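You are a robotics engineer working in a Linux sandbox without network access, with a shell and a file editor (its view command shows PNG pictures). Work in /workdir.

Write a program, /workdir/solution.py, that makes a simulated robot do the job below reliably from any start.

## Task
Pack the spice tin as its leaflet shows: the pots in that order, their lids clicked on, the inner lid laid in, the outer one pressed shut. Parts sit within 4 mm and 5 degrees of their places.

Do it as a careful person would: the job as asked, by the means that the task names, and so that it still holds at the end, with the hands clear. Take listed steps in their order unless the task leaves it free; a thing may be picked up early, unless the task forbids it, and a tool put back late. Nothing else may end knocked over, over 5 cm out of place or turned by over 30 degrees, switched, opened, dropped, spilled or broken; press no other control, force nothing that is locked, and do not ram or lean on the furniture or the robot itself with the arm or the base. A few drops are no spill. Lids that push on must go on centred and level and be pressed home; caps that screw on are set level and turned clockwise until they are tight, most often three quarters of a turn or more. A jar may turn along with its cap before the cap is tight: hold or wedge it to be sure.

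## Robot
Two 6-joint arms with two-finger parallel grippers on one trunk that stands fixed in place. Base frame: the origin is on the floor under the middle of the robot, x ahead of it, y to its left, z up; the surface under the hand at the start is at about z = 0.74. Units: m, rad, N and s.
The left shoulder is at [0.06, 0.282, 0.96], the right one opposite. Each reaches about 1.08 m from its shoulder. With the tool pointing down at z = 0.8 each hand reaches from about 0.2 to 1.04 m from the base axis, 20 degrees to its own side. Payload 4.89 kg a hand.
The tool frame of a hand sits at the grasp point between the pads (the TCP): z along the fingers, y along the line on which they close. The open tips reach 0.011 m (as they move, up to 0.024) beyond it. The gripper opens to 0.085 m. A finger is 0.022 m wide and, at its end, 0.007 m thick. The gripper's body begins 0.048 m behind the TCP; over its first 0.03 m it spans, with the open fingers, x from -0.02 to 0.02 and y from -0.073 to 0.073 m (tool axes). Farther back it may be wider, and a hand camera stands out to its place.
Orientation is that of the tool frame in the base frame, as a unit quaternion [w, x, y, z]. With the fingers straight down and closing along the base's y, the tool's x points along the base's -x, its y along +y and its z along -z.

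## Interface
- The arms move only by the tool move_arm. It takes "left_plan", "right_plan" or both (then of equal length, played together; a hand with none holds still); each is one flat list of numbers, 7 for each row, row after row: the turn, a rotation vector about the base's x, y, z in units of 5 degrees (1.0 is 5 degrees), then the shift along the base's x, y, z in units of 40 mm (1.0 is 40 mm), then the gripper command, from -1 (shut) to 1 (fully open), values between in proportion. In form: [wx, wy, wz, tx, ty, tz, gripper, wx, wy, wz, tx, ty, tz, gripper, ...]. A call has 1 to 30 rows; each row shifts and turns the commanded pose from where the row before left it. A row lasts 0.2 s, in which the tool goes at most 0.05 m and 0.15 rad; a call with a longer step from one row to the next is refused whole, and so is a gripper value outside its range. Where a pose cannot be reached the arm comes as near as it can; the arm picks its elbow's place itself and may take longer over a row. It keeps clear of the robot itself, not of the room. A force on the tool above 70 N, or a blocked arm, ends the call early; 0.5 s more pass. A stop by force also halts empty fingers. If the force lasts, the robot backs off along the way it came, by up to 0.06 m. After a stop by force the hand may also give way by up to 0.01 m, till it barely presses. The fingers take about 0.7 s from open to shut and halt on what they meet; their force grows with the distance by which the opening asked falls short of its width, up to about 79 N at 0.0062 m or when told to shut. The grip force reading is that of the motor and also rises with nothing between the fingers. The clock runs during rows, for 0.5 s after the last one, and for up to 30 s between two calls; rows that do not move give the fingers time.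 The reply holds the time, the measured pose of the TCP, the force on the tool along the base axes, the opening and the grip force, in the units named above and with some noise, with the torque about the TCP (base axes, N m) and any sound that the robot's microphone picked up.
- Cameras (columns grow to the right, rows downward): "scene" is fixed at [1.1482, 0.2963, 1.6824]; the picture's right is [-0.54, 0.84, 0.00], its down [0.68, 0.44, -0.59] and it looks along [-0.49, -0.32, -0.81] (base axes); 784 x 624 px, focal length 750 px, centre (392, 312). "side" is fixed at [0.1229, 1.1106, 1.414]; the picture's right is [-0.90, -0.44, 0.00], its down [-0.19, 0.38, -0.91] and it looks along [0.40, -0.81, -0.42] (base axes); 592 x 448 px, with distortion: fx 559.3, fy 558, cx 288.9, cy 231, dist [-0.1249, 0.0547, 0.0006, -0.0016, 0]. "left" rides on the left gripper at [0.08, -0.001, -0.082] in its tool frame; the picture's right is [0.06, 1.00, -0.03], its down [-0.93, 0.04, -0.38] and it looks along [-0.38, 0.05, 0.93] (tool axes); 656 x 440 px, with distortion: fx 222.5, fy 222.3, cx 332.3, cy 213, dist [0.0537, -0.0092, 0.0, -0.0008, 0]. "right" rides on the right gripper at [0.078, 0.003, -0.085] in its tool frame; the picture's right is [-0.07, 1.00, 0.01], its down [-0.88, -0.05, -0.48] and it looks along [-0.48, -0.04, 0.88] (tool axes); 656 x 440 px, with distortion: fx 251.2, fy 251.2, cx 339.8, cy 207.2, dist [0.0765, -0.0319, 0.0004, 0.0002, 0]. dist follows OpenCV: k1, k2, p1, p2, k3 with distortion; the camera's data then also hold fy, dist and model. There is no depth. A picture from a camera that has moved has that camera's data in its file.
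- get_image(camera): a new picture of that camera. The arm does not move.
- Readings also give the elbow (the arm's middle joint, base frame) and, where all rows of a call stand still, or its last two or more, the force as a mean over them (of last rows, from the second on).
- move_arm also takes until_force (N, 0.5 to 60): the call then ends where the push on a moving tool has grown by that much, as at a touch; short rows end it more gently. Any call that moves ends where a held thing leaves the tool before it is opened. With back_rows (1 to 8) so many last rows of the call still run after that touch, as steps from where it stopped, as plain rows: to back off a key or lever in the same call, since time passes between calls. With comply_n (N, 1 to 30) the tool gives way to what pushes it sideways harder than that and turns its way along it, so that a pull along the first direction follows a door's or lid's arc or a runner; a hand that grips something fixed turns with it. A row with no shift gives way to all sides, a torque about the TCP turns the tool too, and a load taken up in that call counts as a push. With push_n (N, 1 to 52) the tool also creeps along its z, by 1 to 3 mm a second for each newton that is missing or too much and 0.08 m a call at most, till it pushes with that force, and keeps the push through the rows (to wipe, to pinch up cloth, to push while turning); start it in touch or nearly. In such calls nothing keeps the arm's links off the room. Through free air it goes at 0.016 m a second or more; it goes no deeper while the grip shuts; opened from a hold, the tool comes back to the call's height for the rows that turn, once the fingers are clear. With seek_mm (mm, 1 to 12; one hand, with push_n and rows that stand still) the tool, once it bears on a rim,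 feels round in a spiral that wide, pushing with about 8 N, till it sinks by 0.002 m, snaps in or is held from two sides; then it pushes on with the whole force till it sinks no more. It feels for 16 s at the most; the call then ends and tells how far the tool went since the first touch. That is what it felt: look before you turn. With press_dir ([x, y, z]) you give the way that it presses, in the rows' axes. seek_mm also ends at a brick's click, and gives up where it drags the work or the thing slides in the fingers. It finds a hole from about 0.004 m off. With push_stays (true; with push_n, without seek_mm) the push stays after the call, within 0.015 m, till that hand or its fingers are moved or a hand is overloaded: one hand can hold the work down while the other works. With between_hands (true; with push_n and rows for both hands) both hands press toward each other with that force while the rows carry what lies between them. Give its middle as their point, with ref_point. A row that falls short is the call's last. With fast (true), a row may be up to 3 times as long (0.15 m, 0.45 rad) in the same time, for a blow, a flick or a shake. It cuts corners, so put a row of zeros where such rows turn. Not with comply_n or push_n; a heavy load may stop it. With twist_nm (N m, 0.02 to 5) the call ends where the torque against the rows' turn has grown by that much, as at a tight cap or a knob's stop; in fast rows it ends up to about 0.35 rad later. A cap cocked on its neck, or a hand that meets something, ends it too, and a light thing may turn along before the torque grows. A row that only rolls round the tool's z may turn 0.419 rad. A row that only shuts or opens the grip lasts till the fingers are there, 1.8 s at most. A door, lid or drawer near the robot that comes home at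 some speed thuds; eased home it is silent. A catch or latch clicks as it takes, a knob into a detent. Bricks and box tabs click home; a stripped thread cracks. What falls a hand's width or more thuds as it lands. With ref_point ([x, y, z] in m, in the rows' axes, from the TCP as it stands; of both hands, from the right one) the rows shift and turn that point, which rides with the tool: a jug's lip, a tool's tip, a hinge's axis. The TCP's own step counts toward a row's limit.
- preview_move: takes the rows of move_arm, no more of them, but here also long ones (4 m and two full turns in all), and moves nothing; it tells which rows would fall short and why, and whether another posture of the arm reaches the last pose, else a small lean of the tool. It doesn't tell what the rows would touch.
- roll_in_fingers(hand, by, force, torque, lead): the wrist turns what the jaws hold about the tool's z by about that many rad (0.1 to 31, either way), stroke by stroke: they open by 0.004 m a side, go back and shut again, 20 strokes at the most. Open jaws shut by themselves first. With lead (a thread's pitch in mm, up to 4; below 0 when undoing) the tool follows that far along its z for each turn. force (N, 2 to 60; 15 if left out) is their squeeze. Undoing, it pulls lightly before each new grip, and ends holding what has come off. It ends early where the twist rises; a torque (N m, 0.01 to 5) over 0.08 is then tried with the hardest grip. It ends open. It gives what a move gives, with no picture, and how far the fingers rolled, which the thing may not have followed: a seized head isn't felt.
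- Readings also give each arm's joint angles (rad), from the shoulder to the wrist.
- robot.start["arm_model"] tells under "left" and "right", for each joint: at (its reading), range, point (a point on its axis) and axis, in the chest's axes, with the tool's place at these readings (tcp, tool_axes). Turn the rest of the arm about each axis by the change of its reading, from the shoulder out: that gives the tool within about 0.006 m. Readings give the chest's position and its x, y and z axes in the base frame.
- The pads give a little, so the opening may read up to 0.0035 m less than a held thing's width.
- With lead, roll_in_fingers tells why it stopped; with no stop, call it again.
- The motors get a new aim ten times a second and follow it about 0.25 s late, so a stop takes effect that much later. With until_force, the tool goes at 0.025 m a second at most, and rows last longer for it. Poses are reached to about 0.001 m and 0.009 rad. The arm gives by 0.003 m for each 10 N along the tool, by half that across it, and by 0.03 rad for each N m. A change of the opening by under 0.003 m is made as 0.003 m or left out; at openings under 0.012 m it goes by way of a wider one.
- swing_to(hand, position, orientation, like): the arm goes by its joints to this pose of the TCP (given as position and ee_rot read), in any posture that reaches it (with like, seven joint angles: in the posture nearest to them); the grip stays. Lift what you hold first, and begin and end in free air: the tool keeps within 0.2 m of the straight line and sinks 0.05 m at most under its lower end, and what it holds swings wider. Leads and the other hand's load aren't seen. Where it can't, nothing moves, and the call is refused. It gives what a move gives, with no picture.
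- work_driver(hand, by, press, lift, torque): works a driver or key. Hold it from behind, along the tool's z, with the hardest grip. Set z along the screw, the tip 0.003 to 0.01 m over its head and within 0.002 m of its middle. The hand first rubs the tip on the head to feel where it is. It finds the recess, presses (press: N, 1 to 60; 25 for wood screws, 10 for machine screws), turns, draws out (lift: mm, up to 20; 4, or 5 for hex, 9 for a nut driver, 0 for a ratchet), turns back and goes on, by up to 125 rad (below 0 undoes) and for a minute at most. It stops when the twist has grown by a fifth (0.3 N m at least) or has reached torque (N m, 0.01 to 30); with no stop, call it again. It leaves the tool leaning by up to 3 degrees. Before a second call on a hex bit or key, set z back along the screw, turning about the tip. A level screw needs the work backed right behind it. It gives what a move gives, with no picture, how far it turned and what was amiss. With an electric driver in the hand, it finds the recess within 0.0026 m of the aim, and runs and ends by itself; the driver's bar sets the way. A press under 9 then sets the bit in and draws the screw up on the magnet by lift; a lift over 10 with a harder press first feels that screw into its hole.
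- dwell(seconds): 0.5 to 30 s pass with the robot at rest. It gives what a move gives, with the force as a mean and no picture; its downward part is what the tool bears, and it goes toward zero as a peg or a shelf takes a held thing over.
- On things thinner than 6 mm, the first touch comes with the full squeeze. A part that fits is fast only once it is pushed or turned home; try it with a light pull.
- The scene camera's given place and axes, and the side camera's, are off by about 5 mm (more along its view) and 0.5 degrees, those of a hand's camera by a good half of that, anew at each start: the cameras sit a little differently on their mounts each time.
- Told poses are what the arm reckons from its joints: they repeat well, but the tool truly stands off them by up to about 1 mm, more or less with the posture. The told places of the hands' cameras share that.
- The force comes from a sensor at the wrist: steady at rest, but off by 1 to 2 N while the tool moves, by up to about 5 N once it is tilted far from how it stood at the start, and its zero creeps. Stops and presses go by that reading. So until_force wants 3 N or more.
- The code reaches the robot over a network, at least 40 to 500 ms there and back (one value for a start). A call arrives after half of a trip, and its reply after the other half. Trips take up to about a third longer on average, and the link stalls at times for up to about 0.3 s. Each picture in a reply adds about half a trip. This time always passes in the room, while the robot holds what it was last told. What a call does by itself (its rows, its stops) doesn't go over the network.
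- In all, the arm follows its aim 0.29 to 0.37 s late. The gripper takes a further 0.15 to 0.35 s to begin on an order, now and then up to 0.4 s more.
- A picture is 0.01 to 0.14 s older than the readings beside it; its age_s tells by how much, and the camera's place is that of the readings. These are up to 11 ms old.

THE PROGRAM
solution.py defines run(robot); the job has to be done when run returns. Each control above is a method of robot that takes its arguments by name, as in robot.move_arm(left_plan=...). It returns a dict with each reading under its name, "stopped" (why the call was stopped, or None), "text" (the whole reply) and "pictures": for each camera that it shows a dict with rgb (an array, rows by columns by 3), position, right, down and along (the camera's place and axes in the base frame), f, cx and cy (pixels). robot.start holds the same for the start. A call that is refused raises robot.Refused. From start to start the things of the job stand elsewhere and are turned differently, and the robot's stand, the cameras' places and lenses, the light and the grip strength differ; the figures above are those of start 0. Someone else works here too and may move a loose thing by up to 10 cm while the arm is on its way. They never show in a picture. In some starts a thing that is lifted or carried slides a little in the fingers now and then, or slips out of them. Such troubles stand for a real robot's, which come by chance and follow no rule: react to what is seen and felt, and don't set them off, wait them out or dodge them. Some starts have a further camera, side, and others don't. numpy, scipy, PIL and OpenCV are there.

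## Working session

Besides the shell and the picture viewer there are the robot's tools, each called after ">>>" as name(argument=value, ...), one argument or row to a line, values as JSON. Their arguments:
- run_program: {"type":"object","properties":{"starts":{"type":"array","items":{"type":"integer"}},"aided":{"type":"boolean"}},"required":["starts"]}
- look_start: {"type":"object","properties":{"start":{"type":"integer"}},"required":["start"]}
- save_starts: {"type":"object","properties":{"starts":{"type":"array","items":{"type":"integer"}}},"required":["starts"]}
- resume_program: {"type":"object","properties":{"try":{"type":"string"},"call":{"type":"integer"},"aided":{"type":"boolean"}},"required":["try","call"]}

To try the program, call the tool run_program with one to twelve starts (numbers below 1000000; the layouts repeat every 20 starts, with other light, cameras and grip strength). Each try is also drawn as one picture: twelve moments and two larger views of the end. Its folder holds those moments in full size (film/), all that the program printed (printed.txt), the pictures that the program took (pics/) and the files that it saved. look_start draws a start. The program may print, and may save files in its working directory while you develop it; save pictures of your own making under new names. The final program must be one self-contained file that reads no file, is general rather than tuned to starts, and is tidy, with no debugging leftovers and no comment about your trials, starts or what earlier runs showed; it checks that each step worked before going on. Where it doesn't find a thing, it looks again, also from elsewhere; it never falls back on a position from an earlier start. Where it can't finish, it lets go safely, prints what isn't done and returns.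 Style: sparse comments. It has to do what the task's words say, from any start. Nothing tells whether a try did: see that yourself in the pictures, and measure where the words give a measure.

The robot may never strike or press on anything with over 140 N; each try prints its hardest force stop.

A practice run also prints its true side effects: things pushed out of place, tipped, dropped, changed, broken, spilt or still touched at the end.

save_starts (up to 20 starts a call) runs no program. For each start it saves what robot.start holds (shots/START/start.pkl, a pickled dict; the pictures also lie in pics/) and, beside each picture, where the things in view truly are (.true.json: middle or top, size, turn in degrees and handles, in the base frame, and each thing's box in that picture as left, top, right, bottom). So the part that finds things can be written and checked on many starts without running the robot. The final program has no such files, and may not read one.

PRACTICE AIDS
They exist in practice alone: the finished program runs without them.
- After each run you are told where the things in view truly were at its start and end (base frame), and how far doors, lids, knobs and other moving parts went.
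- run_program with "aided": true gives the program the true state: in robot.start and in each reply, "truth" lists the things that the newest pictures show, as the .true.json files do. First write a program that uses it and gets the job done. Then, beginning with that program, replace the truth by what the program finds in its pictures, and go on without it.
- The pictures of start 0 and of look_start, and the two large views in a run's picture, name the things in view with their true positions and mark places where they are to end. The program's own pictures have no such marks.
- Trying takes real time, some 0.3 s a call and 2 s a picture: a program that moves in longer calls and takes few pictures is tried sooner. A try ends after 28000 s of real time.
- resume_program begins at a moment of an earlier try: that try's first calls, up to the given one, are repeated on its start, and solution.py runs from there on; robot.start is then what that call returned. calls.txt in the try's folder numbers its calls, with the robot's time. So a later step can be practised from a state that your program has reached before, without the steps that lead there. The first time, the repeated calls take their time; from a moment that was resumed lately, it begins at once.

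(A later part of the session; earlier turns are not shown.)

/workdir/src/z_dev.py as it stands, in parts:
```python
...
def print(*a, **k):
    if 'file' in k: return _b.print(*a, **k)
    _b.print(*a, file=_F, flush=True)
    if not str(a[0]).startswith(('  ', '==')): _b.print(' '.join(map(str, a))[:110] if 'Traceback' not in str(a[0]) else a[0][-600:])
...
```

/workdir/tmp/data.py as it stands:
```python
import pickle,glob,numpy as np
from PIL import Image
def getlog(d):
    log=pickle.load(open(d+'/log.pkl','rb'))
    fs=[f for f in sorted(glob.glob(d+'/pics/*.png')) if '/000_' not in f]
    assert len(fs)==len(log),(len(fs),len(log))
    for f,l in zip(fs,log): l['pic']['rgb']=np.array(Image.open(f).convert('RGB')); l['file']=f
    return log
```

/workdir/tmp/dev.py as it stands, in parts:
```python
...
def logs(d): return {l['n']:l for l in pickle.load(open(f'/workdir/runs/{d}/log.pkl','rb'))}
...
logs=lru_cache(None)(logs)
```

```bash
cd /workdir && cat src/g_pack.py
```

```text
# ---------------------------------------------------------------- the job

Grasp = namedtuple("Grasp", "hand lean yaw")
LEANS = np.radians([0, 5, -5, 10, -10, 15, -15, 20, -20, 25, -25])
YAWS = np.radians(np.arange(-180, 180, 15))
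POT_GRIP = 5.5 * MM
RING_RADIUS = 53.4
POT_LID_SEAT, OUTER_LID_SEAT = 28.0, 58.5


def grip_pose(thing, yaw, lean):
    """Pots are taken just under the rim, as the tin leaves no room beside them; lids by their knobs."""
    tool = thing.frame @ attitude(yaw, lean)
    off_centre = 0.012 * lean
    if thing.kind == "pot":
        tips = thing.top - thing.axis * POT_GRIP
    else:
        tips = thing.level(thing.shape.body) + thing.axis * (1.5 * MM + (0.011 - abs(off_centre)) * abs(np.sin(lean)))
    return tips - tool @ [off_centre, 0, tip_reach(thing.width)], tool


def levelled_pose(hand, foot, yaw, lean):
    """The tool's pose at which the held thing stands level on this point."""
    tool = attitude(yaw, lean)
    tool = hand.load((foot, tool)).frame.T @ tool
    return foot - tool @ hand.held.foot, tool


class Packer(Table):
    def __init__(self, robot):
        super().__init__(robot)
        self.order, self.grasp = None, None

    # ---- planning

    def best_yaw(self, hand, thing, lean, slack, obstacles, yaws=YAWS):
        """The cost and the wrist's turn for gripping a thing that stands so, the jaws wider by slack."""
        options = [(np.inf, 0.0)]
        for yaw in yaws:
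            tcp, tool = grip_pose(thing, yaw, lean)
            if self.reaches(hand, tcp, tool) and self.reaches(hand, self.hover(hand, tcp, tool) + UP * 0.03, tool):
                room = self.clearance(hand, tcp, tool, thing.width + slack, obstacles)
                if room > 0:
                    posture = hand.posture(tcp, tool)
                    in_tin = apart(thing.foot, self.tin.foot) < self.tin.radius
                    options.append((3 * np.exp(-room / (2.5 * MM)) + 0.1 * abs(posture.roll) + posture.stretch
                                    + 3 * in_tin * apart(tcp + tool @ hand.mount.place, self.tin.foot), yaw))
        return min(options)

    def best_placing(self, hand, goal, lean):
        obstacles = [thing for thing in self.things if thing not in self.packed and str(thing) != str(goal)
                     or thing in self.fitted]
        offset = goal.foot - self.tin.foot
        radial = np.arctan2(offset[1], offset[0]) if apart(offset, (0, 0)) > 0.02 else 0.0
        return self.best_yaw(hand, goal, lean, 0.006, obstacles, YAWS + radial)

    def plan(self, thing, foot):
        """The best grasp by which one hand can take a thing and stand it level on that point, or None."""
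        best, grasp = np.inf, None
        others = [other for other in self.things if other is not thing and str(other) != str(thing)
                  or apart(other.foot, thing.foot) > thing.radius and other.kind == "pot lid"]
        for lean in LEANS:
            for hand in self.hands:
                if 5 * abs(lean) + 1 < best:
                    cost, yaw = self.best_yaw(hand, thing, lean, 0.014, others)
                    if cost < best:
                        cost += 5 * abs(lean) + self.best_placing(hand, thing.copy(foot, UP), lean)[0]
                    if cost < best:
                        best, grasp = cost, Grasp(hand, lean, yaw)
        return grasp

    def plan_relay(self, thing, foot):
        """A free place on the mat from which the thing can be taken on, and the grasp that gets it there."""
        for spot in self.free_spots(thing.radius + 0.02, self.tin.foot - [0.16, 0, 0])[:60:3]:
            grasp = self.plan(thing, spot)
            if grasp and self.plan(thing.copy(spot, UP), foot):
                return spot, grasp
        raise Trouble(f"there is no way to bring the {thing} to its place")

    def slot(self, index):
        """Where a pot belongs. The leaflet's top is the far side; the ring keeps to the pots already in."""
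        floor = self.tin.level(TIN_FLOOR)
        if index == len(RING):
            return floor
        drift = sum(complex(*(pot.foot - floor)[:2]) * np.exp(-1j * angle) for pot, angle in zip(self.packed, RING))
        return floor + RING_RADIUS * self.unit * heading(RING[index] + np.angle(drift or -1j))

    # ---- taking

    def seek(self, kind, spice):
        """The loose thing wanted; where none is known, the table is searched."""
        places = [(x, y) for y in (0.0, -0.2, 0.2, -0.35, 0.35) for x in (-0.17, 0.03)]
        for rise, place in [(rise, place) for rise in (0.12, 0.04) for place in places] + [(None, None)]:
            known = [thing for thing in self.loose if (thing.kind, thing.spice) == (kind, spice)]
            if known:
                return known
            view = place and self.look_over(self.tin.foot + [*place, 0], rise)
            if view:
                self.review(view, kind)
        raise Trouble(f"the {Thing(kind, UP, MM, spice=spice)} was not found")

    def measure(self, thing, grasp):
        """Looks at a thing from two places, ending over it. Returns None if it is no longer there."""
        hand, level = grasp.hand, thing.copy(axis=UP)
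        tcp, tool = grip_pose(level, grasp.yaw, grasp.lean)
        over = self.hover(hand, tcp, tool)
        hand.opening = thing.width + 0.014
        beside = [over + 0.06 * heading(grasp.yaw + angle) + UP * 0.015 for angle in (0, 0.8, -0.8, 1.6, -1.6, 2.2, -2.2)]
        beside = [place for place in beside if self.reaches(hand, place, tool)
                  and self.clearance(hand, place, tool, hand.opening, []) > 0]
        self.travel(hand, (beside + [over])[0], tool)
        views = [hand.look()]
        hand.go((over, tool))
        views.append(hand.look())
        found = [other for other in self.review(views[1], thing.kind, thing.foot, 0.13) if str(other) == str(thing)
                 and apart(other.foot, thing.foot) < 0.015]
        if not found:
            self.loose = [other for other in self.loose if other is not thing]
            view = self.look_over(thing.foot, 0.12)
            if view:
                self.review(view, thing.kind, thing.foot, 0.2)
            return None
        thing = found[0]
        both = thing.copy()
        fit([both], views, np.array([6, 4, 3, 2, 1, 1]) * MM, rise=0.008, lean=0.01 if thing.kind == "pot lid" else 0.2)
        if min(support(view, both)[0] for view in views) < 0.8 * LEAST_SCORE[thing.kind]:
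            return None
        if both.tilt < 3:
            both = both.copy(both.top - UP * both.shape.height * self.unit, UP)
        thing.foot, thing.axis = both.foot, both.axis
        return thing

    def take(self, thing, grasp):
        hand, self.grasp = grasp.hand, grasp
        tcp, tool = grip_pose(thing, grasp.yaw, grasp.lean)
        near = tcp + thing.axis * (0.012 if thing.kind == "pot" else 0.022)
        self.travel(hand, self.hover(hand, near, tool), tool)
        hand.go((near, tool), step=0.02)
        if thing.kind == "pot":
            touched = hand.feel(tcp, step=4 * MM)
        else:
            # Lids are gripped just over their plates, which are felt for.
            if hand.feel(tcp - thing.axis * 0.008):
                thing.foot += thing.axis * ((hand.tcp - tcp) @ thing.axis + 1.5 * MM
                                            + tip_reach(thing.width) - tip_reach(hand.gap))
            touched = (hand.tcp - tcp) @ thing.axis > 3 * MM
            tcp = grip_pose(thing, grasp.yaw, grasp.lean)[0]
        if touched:
            raise Trouble(f"the fingers met something over the {thing}")
        hand.go((tcp, tool))
        hand.set_jaws(thing.width - 0.015 if thing.kind == "pot" else 0.0)
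        if not -0.008 < hand.gap - thing.width < 0.002:
            hand.set_jaws(thing.width + 0.014)
            raise Trouble(f"the fingers missed the {thing}")
        hand.hold(thing)
        hand.held.foot[1] = 0.0
        self.loose = [other for other in self.loose if other is not thing]
        hand.go((tcp + UP * 0.015, tool), step=0.008)

    def fetch(self, kind, foot, spice=None):
        """Takes up a thing with a hand that can stand it on that point."""
        for _ in range(10):
            known = self.seek(kind, spice)
            thing = min(known, key=lambda thing: apart(thing.foot, foot) - 2 * min(thing.score, 0.55)
                        - 3 * np.sign(thing.foot[1] - self.tin.foot[1]) * (foot[1] - self.tin.foot[1]))
            grasp = self.plan(thing, foot)
            stop, grasp = (foot, grasp) if grasp else self.plan_relay(thing, foot)
            thing = self.measure(thing, grasp)
            if thing:
                self.take(thing, grasp)
                if stop is foot:
                    return grasp.hand
                self.set_down(grasp.hand, stop)
        raise Trouble(f"no {kind} could be taken")

    # ---- putting

    def inspect(self, hand, tool, rise=0.0):
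        """Measures the tin, the pots in it and what the hand holds."""
        for higher in (rise, rise + 0.08, rise):
            tcp = self.vantage(hand, self.tin.level(TIN_LEDGE), tool, higher)
            if tcp is None:
                continue
            self.travel(hand, tcp, tool)
            view = hand.look()
            if hand.held:
                self.check_load(hand, view)
            if self.track_tin(view):
                return view
        raise Trouble("the tin was not found")

    def check_load(self, hand, view):
        pose = view.tcp, view.tool
        load = hand.load(pose)
        seen = load.copy()
        fit([seen], [view], np.array([4, 3, 2, 1, 1]) * MM, rise=0.002, lean=0.03)
        if support(view, seen)[0] > max(LEAST_SCORE[load.kind], support(view, load)[0] + 0.2 * (load.kind == "pot lid")):
            load = seen
            hand.hold(load, pose)
        view.hide_thing(load)

    def track_tin(self, view):
        """Follows the tin and its pots; tells whether the picture was a good one of them."""
        tin = self.tin.copy()
        fit([tin], [view], np.array([5, 3, 2, 1, 1]) * MM, rise=0.3 * MM)
        moved = support(view, tin)[0] < LEAST_SCORE["tin"]
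        if moved:
            tin = next(iter(self.sightings(view, "tin", self.tin.foot, 0.15)), self.tin)
        for thing in self.packed + self.fitted:
            thing.foot += at_height(tin.foot - self.tin.foot, 0)
        self.tin.foot = at_height(tin.foot, self.mat)
        if not moved:
            fit(self.packed, [view], np.array([2, 1.5, 1, 1]) * MM, rise=0.3 * MM)
            for pot in self.packed:
                pot.foot[2] = self.tin.level(TIN_FLOOR)[2]
        return not moved

    def bring(self, hand, goal):
        """Carries the held thing to the tin; returns the tool's pose for standing it on goal()."""
        for again in (False, True):
            cost, yaw = self.best_placing(hand, hand.held.copy(goal(), UP), self.grasp.lean)
            if cost == np.inf:
                raise Trouble(f"the place of the {hand.held} is out of reach")
            pose = levelled_pose(hand, goal(), yaw, self.grasp.lean)
            if not again:
                self.inspect(hand, pose[1])
        self.travel(hand, self.hover(hand, *pose), pose[1])
        return pose

    def lower(self, hand, tcp, tool, start):
        """Goes down from start (m) over a pose till there is a touch; returns how far over it that came."""
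        hand.go((tcp + UP * start, tool), step=0.015)
        hand.go((tcp + UP * start, tool))
        hand.feel(tcp - UP * 0.006, force=3.5)
        return hand.tcp[2] - tcp[2]

    def let_go(self, hand):
        thing = hand.load()
        hand.held = None
        hand.set_jaws(thing.width + 0.005)
        hand.go((hand.aim + UP * 0.02, hand.aim_tool), step=0.008)
        return thing

    def set_down(self, hand, near):
        """Stands the held thing on a free part of the mat."""
        for spot in self.free_spots(hand.held.radius + 0.015, near):
            cost, yaw = self.best_placing(hand, hand.held.copy(spot, UP), self.grasp.lean)
            if cost < np.inf:
                tcp, tool = levelled_pose(hand, spot, yaw, self.grasp.lean)
                self.travel(hand, self.hover(hand, tcp, tool), tool)
                hand.feel(tcp - UP * 0.015, force=3.5, step=4 * MM)
                self.loose.append(self.let_go(hand))
                return
        raise Trouble(f"there is no room to put the {hand.held} down")

    def press(self, hand):
        """Presses the held lid down by steps, without side load, till it is heard to snap."""
        rest, touch = hand.force, hand.tcp
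        push, snapped = np.zeros(3), bool(hand.reading.get("heard"))
        while not snapped and push[2] < 57 and touch[2] - hand.aim[2] < 0.05:
            step = at_height(np.clip(push / 6000, -1.5 * MM, 1.5 * MM), -np.clip((61 - push[2]) / 3500, MM, 5 * MM))
            stopped = hand.play(hand.rows_to(hand.aim + step, hand.aim_tool, 2.5 * MM), rest=2)
            push, snapped = hand.force - rest, bool(hand.reading.get("heard"))
            if stopped:
                break
        hand.play(hand.rows_to(hand.tcp, hand.aim_tool, 5 * MM), rest=1)
        return snapped

    # ---- the steps

    def get_ready(self):
        views = self.survey(0.3)
        self.guess_scale(views)
        self.take_stock(views)
        for hand in reversed(self.hands):
            self.calibrate(hand, views)
        self.order = self.read_leaflet()

    def roomiest(self, index):
        """The point by a slot that keeps farthest from the tin's wall and the pots already in."""
        slot, radius = self.slot(index), SHAPES["pot"].radius * self.unit
        steps = np.linspace(-2.5, 2.5, 51) * MM
        points = slot + np.stack(np.meshgrid(steps, steps, 0.0), -1).reshape(-1, 3)
        gaps = [TIN_BORE * self.unit + 0.6 * MM - radius - np.hypot(*(points - self.tin.foot).T[:2])]
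        gaps += [np.hypot(*(points - pot.foot).T[:2]) - 2 * radius for pot in self.packed]
        return points[np.argmax(np.minimum(np.min(gaps, 0), 1.2 * MM) - 0.2 * np.linalg.norm(points - slot, axis=1))]

    def pack_pot(self, index):
        hand = self.fetch("pot", self.slot(index), self.order[index])
        for _ in range(4):
            tcp, tool = self.bring(hand, lambda: self.roomiest(index))
            inward = (self.slot(len(RING)) - self.slot(index)) * 0.05
            hand.go(*[(tcp + inward + UP * height * self.unit, tool) for height in (70, 44)], step=0.012)
            if self.lower(hand, tcp, tool, 38 * self.unit) < POT_GRIP + 0.006:
                break
        else:
            raise Trouble(f"the {hand.held} does not go into its place")
        pot = self.let_go(hand)
        self.packed.append(pot.copy(at_height(pot.foot, self.slot(index)[2]), UP))
        view = self.inspect(hand, tool, 0.04)
        if support(view, self.packed[-1])[0] < 0.4:
            print("NOT SEEN", pot)

    def close_with(self, hand, seat):
        for _ in range(4):
            tcp, tool = self.bring(hand, seat)
            if self.lower(hand, tcp, tool, 0.014) < 3.2 * MM and self.press(hand):
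                self.fitted.append(self.let_go(hand))
                return
        raise Trouble(f"the {hand.held} does not snap on")

    def cap_pot(self, index):
        def seat():
            return self.packed[index].level(POT_LID_SEAT)

        self.close_with(self.fetch("pot lid", seat()), seat)

    def lay_inner_lid(self):
        def seat():
            return self.tin.level(TIN_LEDGE)

        hand = self.fetch("inner lid", seat())
        for _ in range(5):
            tcp, tool = self.bring(hand, seat)
            if self.lower(hand, tcp, tool, 20 * self.unit) < 3 * MM:
                self.fitted.append(self.let_go(hand))
                return
        raise Trouble("the inner lid does not go in")

    def shut_tin(self):
        def seat():
            return self.tin.level(OUTER_LID_SEAT)

        self.close_with(self.fetch("outer lid", seat()), seat)

    def free_hands(self):
        for hand in self.hands:
            if hand.held and hand.gap < hand.held.width - 0.01:
                hand.held = None
            if hand.held:
                self.set_down(hand, hand.tcp)

    def steps(self):
        yield "finding the kit and reading the leaflet", self.get_ready
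        for index in range(len(SPICES)):
            yield f"packing pot {index + 1}", partial(self.pack_pot, index)
        for index in range(len(SPICES)):
            yield f"clicking the lid onto pot {index + 1}", partial(self.cap_pot, index)
        yield "laying the inner lid in", self.lay_inner_lid
        yield "pressing the outer lid shut", self.shut_tin

    def attempt(self, name, step):
        for _ in range(4):
            try:
                self.free_hands()
                step()
                return True
            except Trouble as trouble:
                print(f"{name}: {trouble}")
        return False

    def withdraw(self):
        for hand in self.hands:
            self.travel(hand, hand.berth, DOWN)


def run(robot):
    packer = Packer(robot)
    steps = list(packer.steps())
    while steps and packer.attempt(*steps[0]):
        steps.pop(0)
    packer.attempt("clearing the hands", packer.withdraw)
    print("Not done: " + "; ".join(name for name, _ in steps) if steps else "The tin is packed and shut.")
```

```bash
cd /workdir && ls runs | tail -20; cat runs/011_start0/dev.txt | cut -c1-200
```

```text
003_start0
004_start0
005_start0
006_start0
007_start0
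008_start0
009_start10
009_start13
009_start2
009_start3
009_start5
009_start6
010_start0
010_start2
011_start0
011_start10
011_start2
011_start3
011_start5
011_start8
== finding the kit and reading the leaflet call 0 t 0
  scale 1.000 mat 0.7467
  stock [('brown pot', 0.98), ('yellow pot', 0.89), ('white pot', 0.68), ('orange pot', np.float64(0.58)), ('red pot', 0.98), ('green pot', 0.96), ('black pot', 0.88), ('pot lid', 0.73), ('pot lid', 0
  calib left k 0.9979 mat 0.7495 [ 2.  -2.4 -5.7] [(1.0, 0.749)]
  calib right k 1.0001 mat 0.7491 [-0.5 -1.1 -0.9] [(1.0, 0.749)]
  order ['brown', 'red', 'orange', 'yellow', 'black', 'green', 'white']
== packing pot 1 call 41 t 98.3
  measure 45 brown pot right lean 0 yaw 30 [ 729.4 -122.5  749.9] err[ 0.4 -0.5  0.6] tilt 0/0
  took gap-w -0.6 F 78.5 dz 0.8
  load 53 sup 0.50 change [-0.8 -0.2  0.3] [ 0.3 -0.4] before err[-0.4  0.5 -0.3] tilt 0/0 after err[-0.4 -0.3 -0.6] tilt 0/0
  tin 53 True moved [-1.6 -0. ] sup 0.71 0.49 err[ 0.1  0.1 -0.1] pots 
  lower 58 over 0.4 off [0.3 0.3]
  tin 62 True moved [ 0.4 -0.2] sup 0.71 0.69 err[ 0.5 -0.1 -0.1] pots 0.6/90
== packing pot 2 call 62 t 134.6
  measure 66 red pot right lean 0 yaw -15 [ 588.8 -100.6  749.1] err[-0.2  0.4 -0.2] tilt 0/0
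  took gap-w -1.3 F 79.0 dz 0.1
  load 74 sup 0.29 change [-1.1 -0.7  0.4] [0.3 0.4] before err[-0.8  0.9  0.1] tilt 0/0 after err[ 0.2  0.3 -0.3] tilt 0/0
  tin 74 True moved [-0.4  0.1] sup 0.76 0.48 err[ 0.2 -0.  -0.1] pots 0.3/90
  lower 79 over 5.0 off [0.3 0.1]
  tin 83 True moved [-0.1  0.1] sup 0.84 0.69 err[ 0.1  0.1 -0.1] pots 0.3/87 0.5/78
== packing pot 3 call 83 t 168.3
  measure 88 orange pot left lean 0 yaw -30 [579.8  60.6 749.1] err[-0.2 -0.4 -0.2] tilt 0/0
  took gap-w -0.6 F 78.5 dz -0.0
  load 96 sup 0.57 change [-0.8 -1.  -0.9] [1.5 1. ] before err[-0.2 -0.2 -0.3] tilt 0/0 after err[ 0.6 -0.3  0.6] tilt 2/0
  tin 96 True moved [-0.3 -0.8] sup 0.72 0.63 err[-0.2 -0.7 -0.1] pots 0.3/92 0.5/92
  lower 101 over 6.5 off [ 0.2 -0.4]
  tin 105 True moved [ 0.1 -0.3] sup 0.68 0.80 err[-0.1 -1.  -0.1] pots 0.4/93 0.0/94 0.7/93
== packing pot 4 call 105 t 207.3
  measure 109 yellow pot left lean 0 yaw 15 [808.7 164.7 749.8] err[-0.3 -1.3  0.5] tilt 0/0
  took gap-w -0.6 F 78.5 dz 0.7
  load 117 sup 0.55 change [-0.6 -0.3  0.6] [ 0. -0.] before err[-0.6 -1.7  0.6] tilt 0/0 after err[-0.6 -1.   0.1] tilt 0/0
  tin 117 True moved [-0.2 -0.3] sup 0.71 0.64 err[-0.4 -1.3 -0.1] pots 0.3/91 0.2/92 0.6/81
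  lower 122 over 5.3 off [0.3 0. ]
  tin 126 True moved [0.1 0.3] sup 0.77 0.79 err[-0.2 -1.  -0.1] pots 0.4/88 0.2/83 0.4/82 1.6/85
== packing pot 5 call 126 t 242.4
  measure 130 black pot left lean 0 yaw -15 [562.  143.6 749.1] err[-0.  -0.4 -0.2] tilt 0/0
  took gap-w 0.2 F 79.1 dz -0.0
  load 138 sup 0.66 change [-0.2  0.2  0.1] [ 0.2 -0. ] before err[-1.2 -0.4  0.1] tilt 0/0 after err[-1.3 -0.6  0. ] tilt 0/0
  tin 138 True moved [-0.2  0. ] sup 0.77 0.63 err[-0.4 -1.  -0.1] pots 0.6/90 0.1/84 0.2/72 1.4/81
  lower 143 over 5.1 off [-0.1  0.2]
  tin 147 True moved [ 0.2 -0.3] sup 0.79 0.79 err[-0.2 -1.3 -0.1] pots 0.8/88 0.3/89 0.4/75 1.3/89 1.2/87
== packing pot 6 call 147 t 281.3
  measure 151 green pot left lean 0 yaw -30 [545.4 -46.8 748.5] err[-0.6 -0.8 -0.8] tilt 0/0
  took gap-w -0.9 F 79.1 dz -0.5
  load 159 sup 0.18 change [-0.9  0.1 -0.3] [ 0.6 -0.2] before err[-0.9 -0.9 -0.5] tilt 0/0 after err[-1.2 -1.6 -0.3] tilt 1/0
  tin 159 True moved [-0.1  0.1] sup 0.77 0.63 err[-0.3 -1.2 -0.1] pots 0.7/88 0.3/87 0.4/72 1.2/81 1.1/92
  lower 164 over 7.0 off [ 0.4 -0.3]
  tin 168 True moved [ 0.2 -0.1] sup 0.81 0.80 err[-0.1 -1.3 -0.1] pots 0.8/95 0.6/95 0.5/74 1.3/86 1.0/77 1.0/83
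== packing pot 7 call 168 t 318.4
  measure 172 white pot left lean 0 yaw -15 [722.4 194.3 749.4] err[-0.6 -0.7  0.1] tilt 0/0
packing pot 7: the fingers missed the white pot
  measure 184 white pot left lean 0 yaw -30 None None
  measure 188 white pot left lean 0 yaw -15 [643.  189.8 749. ] err[-0.  -1.2 -0.3] tilt 0/0
  took gap-w 0.2 F 78.3 dz -0.1
  load 196 sup 0.39 change [-0.5 -0.4 -1.6] [1.3 0.1] before err[-0.3 -0.9  0.6] tilt 0/0 after err[-0.3 -1.3  2.3] tilt 1/0
  tin 196 True moved [0.  0.2] sup 0.79 0.63 err[-0.1 -1.1 -0.1] pots 0.7/90 0.4/97 0.6/95 1.2/85 0.8/86 0.9/92
  lower 201 over 7.3 off [ 0.5 -0.6]
  tin 205 True moved [-0.1  0.1] sup 0.80 0.80 err[-0.2 -1.  -0.1] pots 0.8/95 0.6/93 0.4/97 1.2/94 0.9/79 1.0/92 1.2/72
== clicking the lid onto pot 1 call 205 t 374.7
  measure 210 pot lid right lean 0 yaw 15 [ 805.4 -118.   749.3] err[-0.6 -0.   0. ] tilt 0/0
  took gap-w 0.1 F 78.5 dz -0.1
  load 218 sup 0.28 change [0. 0. 0.] [0. 0.] before err[-0.1  0.2 -0.1] tilt 0/0 after err[-0.1  0.2 -0.1] tilt 0/0
  tin 218 True moved [0.6 0.9] sup 0.84 0.52 err[ 0.4 -0.2 -0.1] pots 0.7/85 0.6/85 0.4/95 1.1/80 0.8/67 1.1/85 1.3/60
  lower 222 over 1.0 off [-0.1  0.1]
  press True calls 5 moved [ 1.7  0.9 -1.1]
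== clicking the lid onto pot 2 call 229 t 419.9
  measure 233 pot lid right lean 0 yaw 15 [ 607.2 -187.5  749.1] err[ 0.2 -0.5 -0.2] tilt 0/0
  took gap-w 0.1 F 78.5 dz 0.1
  load 241 sup 0.24 change [0. 0. 0.] [0. 0.] before err[-0.1  0.1  0.1] tilt 0/0 after err[-0.1  0.1  0.1] tilt 0/0
  tin 241 True moved [0.1 0.1] sup 0.70 0.53 err[ 0.4 -0.  -0.1] pots 0.6/68 0.7/85 0.6/89 1.1/83 0.5/79 0.5/94 1.1/60
  lower 245 over 0.7 off [-0.3 -0.3]
  press True calls 7 moved [ 1.5  1.3 -1.1]
== clicking the lid onto pot 3 call 254 t 463.7
  measure 259 pot lid left lean 0 yaw 0 [554.2 236.9 749.7] err[-0.8 -1.1  0.4] tilt 0/0
  took gap-w 0.1 F 78.6 dz 0.3
  load 267 sup 0.00 change [0. 0. 0.] [0. 0.] before err[-1.1 -1.1 -1.4] tilt 0/0 after err[-1.1 -1.1 -1.4] tilt 0/0
  tin 267 True moved [-0.4 -0.6] sup 0.87 0.61 err[-1.  -0.6 -0.1] pots 1.0/58 1.0/78 0.8/94 1.3/93 0.7/84 0.5/85 1.1/56
  lower 271 over -0.2 off [0.3 0.1]
  press True calls 7 moved [ 2.6 -1.1 -1.3]
== clicking the lid onto pot 4 call 280 t 511.2
  measure 284 pot lid left lean 0 yaw 0 [553.1 300.6 749.2] err[ 0.1 -0.4 -0.1] tilt 0/0
  took gap-w -0.3 F 78.6 dz 0.3
  load 292 sup 0.00 change [0. 0. 0.] [0. 0.] before err[-1.  -1.1 -2. ] tilt 0/1 after err[-1.  -1.1 -2. ] tilt 0/1
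  tin 292 True moved [ 0.2 -0.4] sup 0.85 0.61 err[-0.8 -1.  -0.1] pots 1.9/36 1.3/23 0.8/17 1.4/81 0.8/76 0.1/83 1.3/55
  lower 296 over -0.1 off [ 0.4 -0.3]
  press True calls 5 moved [ 1.4 -0.2 -1.4]
== clicking the lid onto pot 5 call 303 t 552.2
  measure 308 pot lid right lean 0 yaw 0 [ 577.9 -273.4  748.9] err[-0.1 -0.4 -0.3] tilt 0/0
  took gap-w 0.1 F 78.6 dz 0.1
  load 316 sup 0.23 change [0. 0. 0.] [0. 0.] before err[ 0.3 -0.5 -0.8] tilt 0/1 after err[ 0.3 -0.5 -0.8] tilt 0/1
  tin 316 True moved [0.7 1. ] sup 0.70 0.53 err[-0.1 -0.  -0.1] pots 1.6/39 2.2/28 1.4/14 3.0/70 2.0/81 0.6/76 2.8/42
  lower 320 over -0.2 off [0.7 0.2]
  press True calls 6 moved [ 0.9  0.  -1.4]
== clicking the lid onto pot 6 call 328 t 601.0
  measure 332 pot lid right lean -15 yaw 60 [ 611.1 -355.   749.4] err[0.1 0.  0.1] tilt 0/0
  took gap-w 0.1 F 79.0 dz 0.1
  load 340 sup 0.22 change [ 1.6 -0.2 -2.1] [0.8 0.1] before err[ 0.2  0.1 -0.2] tilt 0/0 after err[0.6 1.1 2.2] tilt 0/0
  tin 340 True moved [0.4 0.2] sup 0.80 0.59 err[ 0.3  0.2 -0.1] pots 1.7/55 4.5/85 1.8/19 2.9/66 4.3/80 3.0/95 2.7/36
  lower 344 over 17.3 off [-0.3  0.3]
  load 346 sup 0.32 change [-0.3 -0.2 -0.4] [ 0.8 -0.1] before err[1.1 1.8 2. ] tilt 0/1 after err[0.8 1.6 2.3] tilt 1/1
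  tin 346 True moved [-0.  -0.2] sup 0.82 0.59 err[ 0.3 -0.  -0.1] pots 1.6/60 4.5/75 2.1/17 2.8/68 4.2/73 3.0/89 2.6/37
  lower 350 over 17.0 off [0.6 0. ]
  load 352 sup 0.45 change [0. 0. 0.] [0. 0.] before err[0.9 1.6 2. ] tilt 1/1 after err[0.9 1.6 2. ] tilt 1/1
  tin 352 True moved [-0.1  0.1] sup 0.80 0.59 err[ 0.2  0.1 -0.1] pots 1.7/55 4.5/73 1.6/18 2.9/68 4.3/79 2.9/93 2.7/34
  lower 356 over 16.9 off [0.2 0.5]
  load 358 sup 0.40 change [0. 0. 0.] [0. 0.] before err[-0.1  2.2  1.9] tilt 0/3 after err[-0.1  2.2  1.9] tilt 0/3
  tin 358 True moved [-0.1  0.1] sup 0.80 0.59 err[ 0.1  0.2 -0.1] pots 1.7/62 4.6/78 1.7/19 2.9/66 4.3/77 3.0/86 2.5/41
  lower 362 over 16.6 off [ 0.9 -0.3]
clicking the lid onto pot 6: the pot lid does not snap on
  measure 370 pot lid right lean 0 yaw 45 [693.3 -87.2 749.9] err[ 0.3 -0.2  0.7] tilt 0/0
  took gap-w 0.1 F 78.5 dz 0.0
  load 378 sup 0.00 change [0. 0. 0.] [0. 0.] before err[ 0.1  0.8 -2.1] tilt 0/0 after err[ 0.1  0.8 -2.1] tilt 0/0
  tin 378 True moved [-0.1 -0.2] sup 0.68 0.53 err[ 0.  -0.1 -0.1] pots 1.4/68 4.4/79 2.3/23 2.8/68 4.1/78 3.2/87 2.3/56
  lower 382 over -0.7 off [-0.2  0.5]
  press True calls 6 moved [ 1.8  0.7 -1.6]
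== clicking the lid onto pot 7 call 390 t 710.4
  measure 395 pot lid left lean 5 yaw 75 [543.9 362.2 748.6] err[-0.1 -0.8 -0.6] tilt 0/0
  took gap-w 0.1 F 78.8 dz 0.2
  load 403 sup 0.44 change [0. 0. 0.] [0. 0.] before err[ 0.  -0.6  0.1] tilt 0/0 after err[ 0.  -0.6  0.1] tilt 0/0
  tin 403 True moved [ 0.3 -0.9] sup 0.75 0.59 err[ 0.3 -1.  -0.1] pots 1.5/26 3.4/26 2.3/90 4.4/76 4.7/93 4.7/82 3.1/68
  lower 407 over 0.3 off [0.1 0.2]
  press True calls 7 moved [ 0.4 -0.4 -2.7]
== laying the inner lid in call 416 t 759.8
  measure 420 inner lid left lean 0 yaw 0 [725.2 324.2 749.6] err[-0.8 -0.8  0.3] tilt 0/0
  took gap-w -0.3 F 78.8 dz 0.1
  load 428 sup 0.33 change [ 0.  -0.3 -0.9] [0.  0.2] before err[-1.  -0.7 -0.8] tilt 0/0 after err[-1.1 -0.9  0. ] tilt 0/0
  tin 428 True moved [0.2 0.2] sup 0.69 0.59 err[-0.4 -0.8 -0.1] pots 0.7/22 2.7/23 2.0/88 3.8/79 4.6/95 4.5/80 3.6/50
  lower 432 over 0.2 off [ 0.4 -0.1]
== pressing the outer lid shut call 434 t 791.5
  measure 439 outer lid right lean 0 yaw 0 [ 789.5 -248.7  749.5] 
  took gap-w 0.3 F 78.4 dz 0.1
  load 447 sup 0.06 change [-0.7 -0.3 -0.6] [0.2 0.4] before  after 
  tin 447 True moved [0.6 0.8] sup 0.40 0.43 err[ 0.2 -0.1 -0.1] pots 2.9/14 3.0/9 1.6/41 4.0/37 4.6/65 4.3/81 1.9/24
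  lower 451 over 1.9 off [ 0.3 -0.1]
  press True calls 4 moved [-0.2  0.  -1.1]
== clearing the hands call 457 t 833.3
The tin is packed and shut.
cpu 27 calls 459 time 838.5
```

```bash
cd /workdir && for s in 0 2 3 8; do echo "--- $s"; grep -B3 -A6 "missed" runs/011_start$s/dev.txt | cut -c1-200; done; cat runs/011_start10/dev.txt | cut -c1-300
```

```text
--- 0
  tin 168 True moved [ 0.2 -0.1] sup 0.81 0.80 err[-0.1 -1.3 -0.1] pots 0.8/95 0.6/95 0.5/74 1.3/86 1.0/77 1.0/83
== packing pot 7 call 168 t 318.4
  measure 172 white pot left lean 0 yaw -15 [722.4 194.3 749.4] err[-0.6 -0.7  0.1] tilt 0/0
packing pot 7: the fingers missed the white pot
  measure 184 white pot left lean 0 yaw -30 None None
  measure 188 white pot left lean 0 yaw -15 [643.  189.8 749. ] err[-0.  -1.2 -0.3] tilt 0/0
  took gap-w 0.2 F 78.3 dz -0.1
  load 196 sup 0.39 change [-0.5 -0.4 -1.6] [1.3 0.1] before err[-0.3 -0.9  0.6] tilt 0/0 after err[-0.3 -1.3  2.3] tilt 1/0
  tin 196 True moved [0.  0.2] sup 0.79 0.63 err[-0.1 -1.1 -0.1] pots 0.7/90 0.4/97 0.6/95 1.2/85 0.8/86 0.9/92
  lower 201 over 7.3 off [ 0.5 -0.6]
--- 2
== packing pot 2 call 76 t 158.1
  measure 83 green pot right lean 0 yaw 30 None None
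  measure 88 green pot right lean 0 yaw 30 [469.2  27.4 751.6] err[-0.7 -0.  -0.9] tilt 14/14
packing pot 2: the fingers missed the green pot
  measure 101 green pot left lean 0 yaw -30 None None
  measure 106 green pot right lean 0 yaw 30 [436.6 -27.  746.6] err[-0.4 -0.   0.6] tilt 0/0
  took gap-w -0.7 F 55.6 dz -9.4
  load 114 sup 0.73 change [ 0.5 -1.  -0.7] [-0.   0.9] before err[-0.7  0.1  0.2] tilt 0/0 after err[-1.1 -0.6  0.9] tilt 1/0
  tin 114 True moved [ 0. -0.] sup 0.77 0.63 err[-0.4  0.2 -0.6] pots 0.0/91
  lower 119 over 5.7 off [-0.2  0.3]
--- 3
  tin 83 True moved [ 0.1 -0. ] sup 0.75 0.69 err[0.4 0.6 0.7] ti pots 0.9/86 0.8/92
== packing pot 3 call 83 t 159.8
  measure 88 green pot left lean 0 yaw -45 [666.9  43.2 750. ] err[-0.1  0.2  0.5] tilt 0/0
packing pot 3: the fingers missed the green pot
  measure 100 green pot left lean 0 yaw -45 None None
  measure 105 green pot right lean 0 yaw 30 [625.3  68.7 750. ] err[0.3 0.7 0.5] tilt 0/0
  took gap-w -1.8 F 69.2 dz -0.2
  load 113 sup 0.39 change [-0.2 -0.1 -1.2] [1.3 0.8] before err[0.9 0.8 0.1] tilt 1/0 after err[0.6 0.8 1.3] tilt 2/0
  tin 113 True moved [-0.1  0.2] sup 0.55 0.48 err[0.3 0.8 0.7] ti pots 0.9/70 0.7/93
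  lower 118 over 7.0 off [ 0.7 -0.1]
--- 8
  tin 125 True moved [ 0.2 -0.2] sup 0.79 0.71 err[-0.3 -0.  -0.1] pots 0.4/88 0.7/89 0.5/92 0.8/87
== packing pot 5 call 125 t 219.6
  measure 130 yellow pot left lean 0 yaw -30 [659.5   2.7 743.9] err[-0.5 -0.3  0.3] tilt 0/0
packing pot 5: the fingers missed the yellow pot
  measure 142 yellow pot left lean 0 yaw -30 None None
  measure 147 yellow pot right lean 0 yaw 15 [681.  -59.4 743.6] err[ 0.  -0.4  0.1] tilt 0/0
  took gap-w -0.6 F 78.2 dz 0.1
  load 155 sup 0.63 change [ 0.3 -0.7 -0.8] [0.3 1.4] before err[-0.  -0.5  0.1] tilt 0/0 after err[-0.4 -0.7  0.9] tilt 2/0
  tin 155 True moved [-0.2  0.2] sup 0.64 0.76 err[-0.5  0.1 -0.1] pots 0.5/96 0.5/92 0.7/96 0.7/85
  lower 160 over 5.7 off [0.5 0.1]
== finding the kit and reading the leaflet call 0 t 0
  scale 1.067 mat 0.7552
finding the kit and reading the leaflet: not all the pots were found
  scale 1.067 mat 0.7550
finding the kit and reading the leaflet: not all the pots were found
  scale 1.066 mat 0.7543
finding the kit and reading the leaflet: not all the pots were found
  scale 1.067 mat 0.7536
finding the kit and reading the leaflet: not all the pots were found
== clearing the hands call 56 t 102.8
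Not done: finding the kit and reading the leaflet; packing pot 1; packing pot 2; packing pot 3; packing pot 4; packing pot 5; packing pot 6; packing pot 7; clicking the lid onto pot 1; clicking the lid onto pot 2; clicking the lid onto pot 3; clicking the lid onto pot 4; clicking the lid onto pot 5;
cpu 28 calls 59 time 115.8
```

```bash
cd /workdir && awk '$1>=169 && $1<=192' runs/011_start0/moves.txt | cut -c1-220; echo; awk '$1>=86 && $1<=96' runs/011_start3/moves.txt | cut -c1-220; echo;  awk '$1>=128 && $1<=138' runs/011_start8/moves.txt | cut -c1-220; ls runs/011_start0; cat runs/011_start0/printed.txt
```

```text
169 322.7 l 15 d [ 81.5 211.2 -24.9]  p [779.8 179.2 876.7] F [0.7, -0.4, 0.7] M [0.05, 0.08, -0.02] gap 0.0662 0.1  
171 324.5 l 3 d [-57.8  15.3 -14.9]  p [721.9 193.9 861.6] F [1.2, -0.2, 0.7] M [0.01, 0.16, 0.0] gap 0.0662 0.0  
173 326.3 l 3 d [0.2 0.4 0.1]  p [721.8 193.9 861.7] F [1.0, -0.1, 0.6] M [0.0, 0.13, 0.0] gap 0.0662 0.2  
174 327.9 l 4 d [  0.1   0.1 -51.9]  p [722.  194.  810.3] F [0.4, -0.3, 0.2] M [0.03, 0.06, -0.02] gap 0.0662 0.0  
175 329.6 l 4 d [  0.1   0.1 -12. ] uf p [722.  194.8 798. ] F [0.3, -0.4, 0.7] M [0.06, 0.05, -0.02] gap 0.0662 0.1  
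176 330.8 l 2 d [ 0. -0.  0.]  p [722.1 194.8 798.2] F [0.4, -0.6, 0.7] M [0.08, 0.04, -0.02] gap 0.0662 0.0  
177 333.0 l 4 d [0. 0. 0.]  p [722.1 194.8 798.2] F [0.8, -0.6, 0.5] M [0.07, 0.11, -0.01] gap 0.0363 0.1  
178 335.2 l 4 d [0. 0. 0.]  p [722.1 194.8 798.2] F [0.9, -0.2, 0.5] M [0.02, 0.13, -0.01] gap 0.0662 0.0  
179 337.3 l 6 d [ 52.  -30.1  79. ]  p [774.1 164.3 877.4] F [0.8, 0.1, -0.3] M [-0.04, 0.12, -0.01] gap 0.0662 0.0  
181 339.1 l 3 d [-51.9  30.  -15.1]  p [722.  194.1 862.3] F [1.3, 0.1, -0.9] M [-0.02, 0.16, -0.02] gap 0.0662 0.0  
183 341.6 l 6 d [ 71.2  -5.4 120. ]  p [792.9 188.9 982.5] F [0.1, -0.6, 0.6] M [0.07, 0.03, -0.01] gap 0.0662 0.1  
185 344.0 l 5 d [ -92.   -14.7 -105.1]  p [701.  173.7 877. ] F [0.0, -0.6, 0.1] M [0.09, 0.01, 0.0] gap 0.0662 0.0  
187 345.8 l 3 d [-57.9  15.6 -15. ]  p [643.  189.9 861.4] F [0.6, 0.0, -0.3] M [-0.03, 0.07, -0.01] gap 0.0662 0.0  
189 347.6 l 3 d [-0.4  0.1  0.1]  p [643.3 189.7 861.6] F [0.6, 0.2, 0.3] M [-0.06, 0.08, 0.0] gap 0.0662 0.1  
190 349.2 l 4 d [ -0.1   0.  -52.3]  p [643.4 189.7 809.8] F [1.0, -0.3, 0.2] M [0.03, 0.15, -0.01] gap 0.0662 0.0  
191 350.8 l 4 d [ -0.1   0.  -12. ] uf p [643.3 190.4 797.7] F [0.8, 0.1, -0.1] M [-0.04, 0.1, 0.0] gap 0.0662 0.1  
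192 352.1 l 2 d [-0.  0.  0.]  p [643.2 190.4 797.8] F [0.8, -0.1, 0.0] M [-0.01, 0.12, -0.01] gap 0.0662 0.1  

87 168.6 l 3 d [-42.3  42.4 -14.9]  p [668.4  43.8 863.5] F [0.4, -0.3, 0.2] M [0.03, 0.08, 0.02] gap 0.0692 0.0  
89 170.0 l 2 d [-1.7 -0.7 -0.1]  p [666.8  43.3 863.4] F [0.4, 0.2, 0.5] M [-0.02, 0.08, 0.02] gap 0.0692 0.0  
90 171.6 l 4 d [  0.   -0.  -51.4]  p [666.7  43.  812.1] F [1.0, 0.2, 0.7] M [-0.04, 0.15, -0.01] gap 0.0692 0.1  
91 173.1 l 4 d [  0.    0.  -12.1] uf p [666.8  43.4 799.8] F [1.4, -0.2, 0.7] M [0.01, 0.22, 0.02] gap 0.0692 0.0  
92 174.1 l 1 d [0. 0. 0.]  p [666.8  43.4 799.7] F [1.3, 0.0, 1.0] M [-0.01, 0.2, 0.02] gap 0.0692 0.1  
93 176.2 l 4 d [0. 0. 0.]  p [666.8  43.4 799.8] F [1.4, -0.3, 1.1] M [0.02, 0.23, 0.02] gap 0.04 0.1  
94 178.1 l 4 d [0. 0. 0.]  p [666.8  43.4 799.8] F [1.0, -0.3, 0.9] M [0.02, 0.15, 0.01] gap 0.0692 0.0  
95 180.2 l 5 d [ 42.4 -42.5  78.4]  p [708.8   1.1 878.5] F [-0.5, 0.0, 0.2] M [0.0, -0.05, -0.01] gap 0.0692 0.0  

129 229.2 l 3 d [-51.9  29.8 -14.8]  p [659.2   3.3 856.2] F [0.6, 0.0, -0.4] M [0.01, 0.07, 0.02] gap 0.069 0.1  
131 230.6 l 3 d [ 0.1 -0.5  0.1]  p [659.2   3.2 856. ] F [0.5, 0.1, -0.7] M [0.0, 0.04, 0.02] gap 0.069 0.0  
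132 232.1 l 4 d [  0.1  -0.1 -50.8]  p [658.9   2.6 805.4] F [0.6, -0.3, -0.2] M [0.03, 0.08, 0.01] gap 0.0686 0.0  
133 233.4 l 3 d [  0.1   0.  -12. ] uf p [659.2   2.6 793.6] F [0.4, -0.1, 0.1] M [0.02, 0.05, 0.04] gap 0.069 0.0  
134 234.4 l 2 d [0. 0. 0.]  p [659.1   2.6 793.7] F [0.2, 0.0, -0.1] M [0.0, 0.02, 0.03] gap 0.069 0.0  
135 236.5 l 4 d [0. 0. 0.]  p [659.1   2.6 793.7] F [0.1, -0.4, 0.0] M [0.06, 0.02, 0.04] gap 0.0394 0.1  
136 238.6 l 4 d [0. 0. 0.]  p [659.1   2.6 793.8] F [0.2, -0.1, 0.2] M [0.03, 0.02, 0.04] gap 0.069 0.1  
137 240.5 l 5 d [ 52.  -30.   77.9]  p [711.3 -27.7 871.3] F [0.3, 0.2, 0.0] M [-0.02, 0.03, 0.03] gap 0.0686 0.0  
calls.txt
dev.txt
film
film.png
log.pkl
moves.txt
pics
printed.txt
solution.py
packing pot 7: the fingers missed the white pot
clicking the lid onto pot 6: the pot lid does not snap on
The tin is packed and shut.
cpu 27 calls 459 time 838.5
```

```bash
cd /workdir && grep -E "measure|missed|!!|: " runs/010_start0/dev.txt | cut -c1-160; echo; grep -E "measure|missed|!!|: " runs/010_start2/dev.txt | cut -c1-160; echo; grep -E "measure|missed|!!|: " runs/011_start2/dev.txt | cut -c1-160; echo;  grep -E "measure|missed|!!|: " runs/011_start5/dev.txt | cut -c1-160
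```

```text
finding the kit and reading the leaflet: not all the pots were found
  measure 59 black pot right lean 0 yaw 0 [ 500.1 -238.5  756.3] err[-0.9  0.5  0.2] tilt 0/0
  measure 83 green pot right lean 0 yaw 30 None None
  measure 88 green pot right lean 0 yaw 30 [469.2  27.4 751.6] err[-0.7 -0.  -0.9] tilt 14/14
packing pot 2: the fingers missed the green pot
  measure 101 green pot left lean 0 yaw -30 None None
  measure 106 green pot right lean 0 yaw 30 [436.6 -27.  746.6] err[-0.4 -0.   0.6] tilt 0/0
  measure 127 yellow pot right lean 0 yaw 30 [523.9 -70.  756.2] err[-0.1  0.   0.1] tilt 0/0
  measure 148 orange pot right lean 0 yaw 15 [ 628.5 -280.9  756.9] err[-0.5  0.1  0.8] tilt 0/0
  measure 169 brown pot right lean 0 yaw 30 [740.6  29.8 756.9] err[-0.4 -0.2  0.8] tilt 0/0
  measure 190 red pot right lean 0 yaw 30 [651.9  23.8 756.4] err[-0.1 -0.2  0.4] tilt 0/0
  measure 211 white pot right lean 0 yaw 15 [ 446.1 -146.7  746.4] err[-0.9  0.3  0.3] tilt 0/0
  measure 232 pot lid right lean 0 yaw -45 [ 736.7 -271.3  757.3] err[-0.3  0.7  1.2] tilt 0/0
  measure 253 pot lid right lean 0 yaw 0 [ 522.1 -304.2  756.3] err[-0.9 -0.2  0.2] tilt 0/0
  measure 275 pot lid left lean 0 yaw -15 [541.7 123.  755.3] err[-0.3  0.  -0.8] tilt 0/0
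  measure 296 pot lid left lean -10 yaw -45 [546.8 189.4 756. ] err[-0.2  0.4 -0.1] tilt 0/0
  measure 319 pot lid right lean 0 yaw -15 [ 505.8 -386.6  756.3] err[-0.2  0.4  0.2] tilt 0/0
  measure 340 pot lid right lean 0 yaw -30 [ 489.3 -462.3  756.4] err[-0.7 -0.3  0.3] tilt 0/0
clicking the lid onto pot 7: there is no way to bring the pot lid to its place
clicking the lid onto pot 7: there is no way to bring the pot lid to its place
clicking the lid onto pot 7: there is no way to bring the pot lid to its place
clicking the lid onto pot 7: there is no way to bring the pot lid to its place
Not done: clicking the lid onto pot 7; laying the inner lid in; pressing the outer lid shut

  measure 45 orange pot right lean 5 yaw 45 [ 653.5 -188.3  740. ] err[ 0.5 -0.3  0.4] tilt 0/0
  measure 66 yellow pot right lean 5 yaw 45 [517.3 -72.  739.5] err[ 0.3 -1.  -0.1] tilt 0/0
  measure 88 brown pot left lean 5 yaw -45 [649.5 115.1 739.9] err[ 0.5 -0.9  0.3] tilt 0/0
  measure 109 green pot left lean 5 yaw -45 [543.8  92.9 739.5] err[-0.2 -1.1 -0.1] tilt 0/0
  measure 131 black pot right lean 5 yaw 15 [ 500.3 -142.9  739.5] err[ 0.3  0.1 -0.1] tilt 0/0
  measure 153 red pot left lean 5 yaw -90 [732.4 106.3 739.1] err[ 0.4 -0.7 -0.6] tilt 0/0
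  measure 174 white pot left lean 0 yaw -30 [539.9  13.  740. ] err[-0.1 -1.   0.3] tilt 0/0
  measure 196 pot lid right lean 0 yaw -30 [ 728.4 -178.5  739.6] err[ 0.4 -0.5 -0.1] tilt 0/0
  measure 219 pot lid left lean 0 yaw -15 [525.4 171.  740. ] err[ 0.4 -1.   0.3] tilt 0/0
  measure 243 pot lid left lean 0 yaw 0 [531.8 254.6 740. ] err[ 0.8 -0.4  0.3] tilt 0/0
  measure 267 pot lid left lean 15 yaw 60 [554.1 323.6 738.9] err[ 1.1 -0.4 -0.8] tilt 0/0
  measure 293 pot lid right lean 0 yaw 15 [ 517.5 -212.6  739.4] err[ 0.5 -0.6 -0.3] tilt 0/0
  measure 316 pot lid right lean 0 yaw 0 [ 489.9 -322.6  739.5] err[-0.1 -0.6 -0.2] tilt 0/0
  measure 339 pot lid right lean 10 yaw -45 [ 488.6 -396.7  739.8] err[ 0.6 -0.7  0.1] tilt 0/0
  measure 363 inner lid left lean 0 yaw 0 [703.1 250.8 739.5] err[ 1.1 -1.2  0.5] tilt 0/0
  measure 382 outer lid right lean 0 yaw 0 [ 654.5 -325.4  740. ] grep: runs/010_start0/dev.txt: No such file or directory
grep: runs/010_start2/dev.txt: No such file or directory
```

```bash
cd /workdir && cat > tmp/t1.py <<'E'
exec(open('/workdir/tmp/dev.py').read())
for d in ['011_start0','011_start2','011_start3','011_start5','011_start8','010_start2','010_start0']:
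    last={}
    print(d)
    for n,l in logs(d).items():
        for t in l['truth']:
            if 'pot lid' in t['name']: continue
            c=np.array(t['centre'])
            if t['name'] in last and np.linalg.norm(c-last[t['name']][1])>0.01 and c[2]<0.79 and abs(c[2]-last[t['name']][1][2])<0.011:
                print('  ',t['name'],last[t['name']][0],n,last[t['name']][1]*1e3,(c-last[t['name']][1])*1e3,t.get('turn'),last[t['name']][2])
            last[t['name']]=(n,c,t.get('turn'))
print(l['truth'][0])
E
python tmp/t1.py
```

```text
011_start0
   white salt pot 172 180 [723. 195. 766.] [-80.  -4.   0.] None None
011_start2
   green cardamom pot 88 97 [466.  27. 769.] [-29. -54.  -6.] None None
011_start3
   green cardamom pot 88 96 [667.  43. 767.] [-42.  25.   0.] None None
011_start5
011_start8
   yellow turmeric pot 130 138 [660.   3. 761.] [ 21. -62.   0.] None None
010_start2
010_start0
{'name': 'round steel spice tin', 'centre': [0.737, 0.034, 0.783], 'size': [0.172, 0.172, 0.068], 'yaw': 80.0, 'tilt': 0, 'foot_top_z': [0.749, 0.817]}
```

```bash
cd /workdir && grep -E "measure|missed|!!|: " runs/010_start0/printed.txt | cut -c1-130; echo; grep -E "measure|missed|!!|: " runs/010_start2/printed.txt | cut -c1-130 | head -16; cat > tmp/t1.py <<'E'
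exec(open('/workdir/tmp/dev.py').read())
for d in ['009_start3','009_start2','009_start5','009_start6','009_start10','009_start13','008_start0','007_start0']:
    last={}
    print(d)
    try: L=getlog(d)
    except Exception as e: print(e); continue
    for n,l in enumerate(L):
        for t in l['truth']:
            if 'pot lid' in t['name']: continue
            c=np.array(t['centre'])
            if t['name'] in last and np.linalg.norm(c-last[t['name']][1])>0.01 and c[2]<0.79 and -0.011<(c[2]-last[t['name']][1][2])<0.002:
                print('  ',t['name'],last[t['name']][0],n,last[t['name']][1]*1e3,(c-last[t['name']][1])*1e3,t.get('yaw'),last[t['name']][2])
            last[t['name']]=(n,c,t.get('yaw'))
E
python tmp/t1.py
```

```text
finding the kit and reading the leaflet: the leaflet could not be read
finding the kit and reading the leaflet: the leaflet could not be read
finding the kit and reading the leaflet: the leaflet could not be read
finding the kit and reading the leaflet: the leaflet could not be read
Not done: finding the kit and reading the leaflet; packing pot 1; packing pot 2; packing pot 3; packing pot 4; packing pot 5; pack

  measure 45 black pot right lean 0 yaw 0 [ 500.5 -238.5  756.2] err[-0.5  0.5  0.2] tilt 0/0
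  measure 66 green pot right lean 0 yaw 30 [469.5  27.1 752. ] err[-0.6 -0.1 -0.6] tilt 14/14
  measure 87 yellow pot right lean 0 yaw 30 [523.8 -70.1 756.6] err[-0.2 -0.1  0.6] tilt 0/0
  !! 94 None stopped in row 5 (right hand): the held thing left the tool; the commanded pose is now the measured one
packing pot 3: the right hand stopped in row 5 (right hand): the held thing left the tool; the commanded pose is now the measured 
  measure 100 yellow pot right lean 0 yaw 30 [523.4 -62.6 756.1] err[-0.6  0.4  0. ] tilt 0/0
  measure 121 orange pot right lean 0 yaw 15 [ 628.7 -280.9  756.7] err[-0.3  0.1  0.7] tilt 0/0
  measure 142 brown pot right lean 0 yaw 30 [740.9  29.8 756.7] err[-0.1 -0.2  0.7] tilt 0/0
  measure 163 red pot right lean 0 yaw 30 [651.9  23.8 756.7] err[-0.1 -0.2  0.6] tilt 0/0
  measure 184 white pot right lean 0 yaw 15 [ 446.1 -146.6  746.9] err[-0.9  0.4  0.8] tilt 0/0
  measure 205 pot lid right lean 0 yaw -45 [ 737.1 -271.5  756.9] err[0.1 0.5 0.8] tilt 0/0
  measure 226 pot lid right lean 0 yaw 0 [ 522.6 -304.1  756.3] err[-0.4 -0.1  0.1] tilt 0/0
  measure 248 pot lid left lean 0 yaw -15 [541.7 123.1 755.7] err[-0.3  0.1 -0.4] tilt 0/0
  measure 269 pot lid left lean 0 yaw -15 [546.8 189.6 755.8] err[-0.2  0.6 -0.4] tilt 0/0
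  measure 292 pot lid right lean 0 yaw -15 [ 506.3 -386.4  756.2] err[0.3 0.6 0.1] tilt 0/0
  measure 313 pot lid right lean 0 yaw -30 [ 489.4 -462.3  756.9] err[-0.6 -0.3  0.8] tilt 0/0
009_start3
[Errno 2] No such file or directory: '009_start3/log.pkl'
009_start2
[Errno 2] No such file or directory: '009_start2/log.pkl'
009_start5
[Errno 2] No such file or directory: '009_start5/log.pkl'
009_start6
[Errno 2] No such file or directory: '009_start6/log.pkl'
009_start10
[Errno 2] No such file or directory: '009_start10/log.pkl'
009_start13
[Errno 2] No such file or directory: '009_start13/log.pkl'
008_start0
[Errno 2] No such file or directory: '008_start0/log.pkl'
007_start0
[Errno 2] No such file or directory: '007_start0/log.pkl'
```

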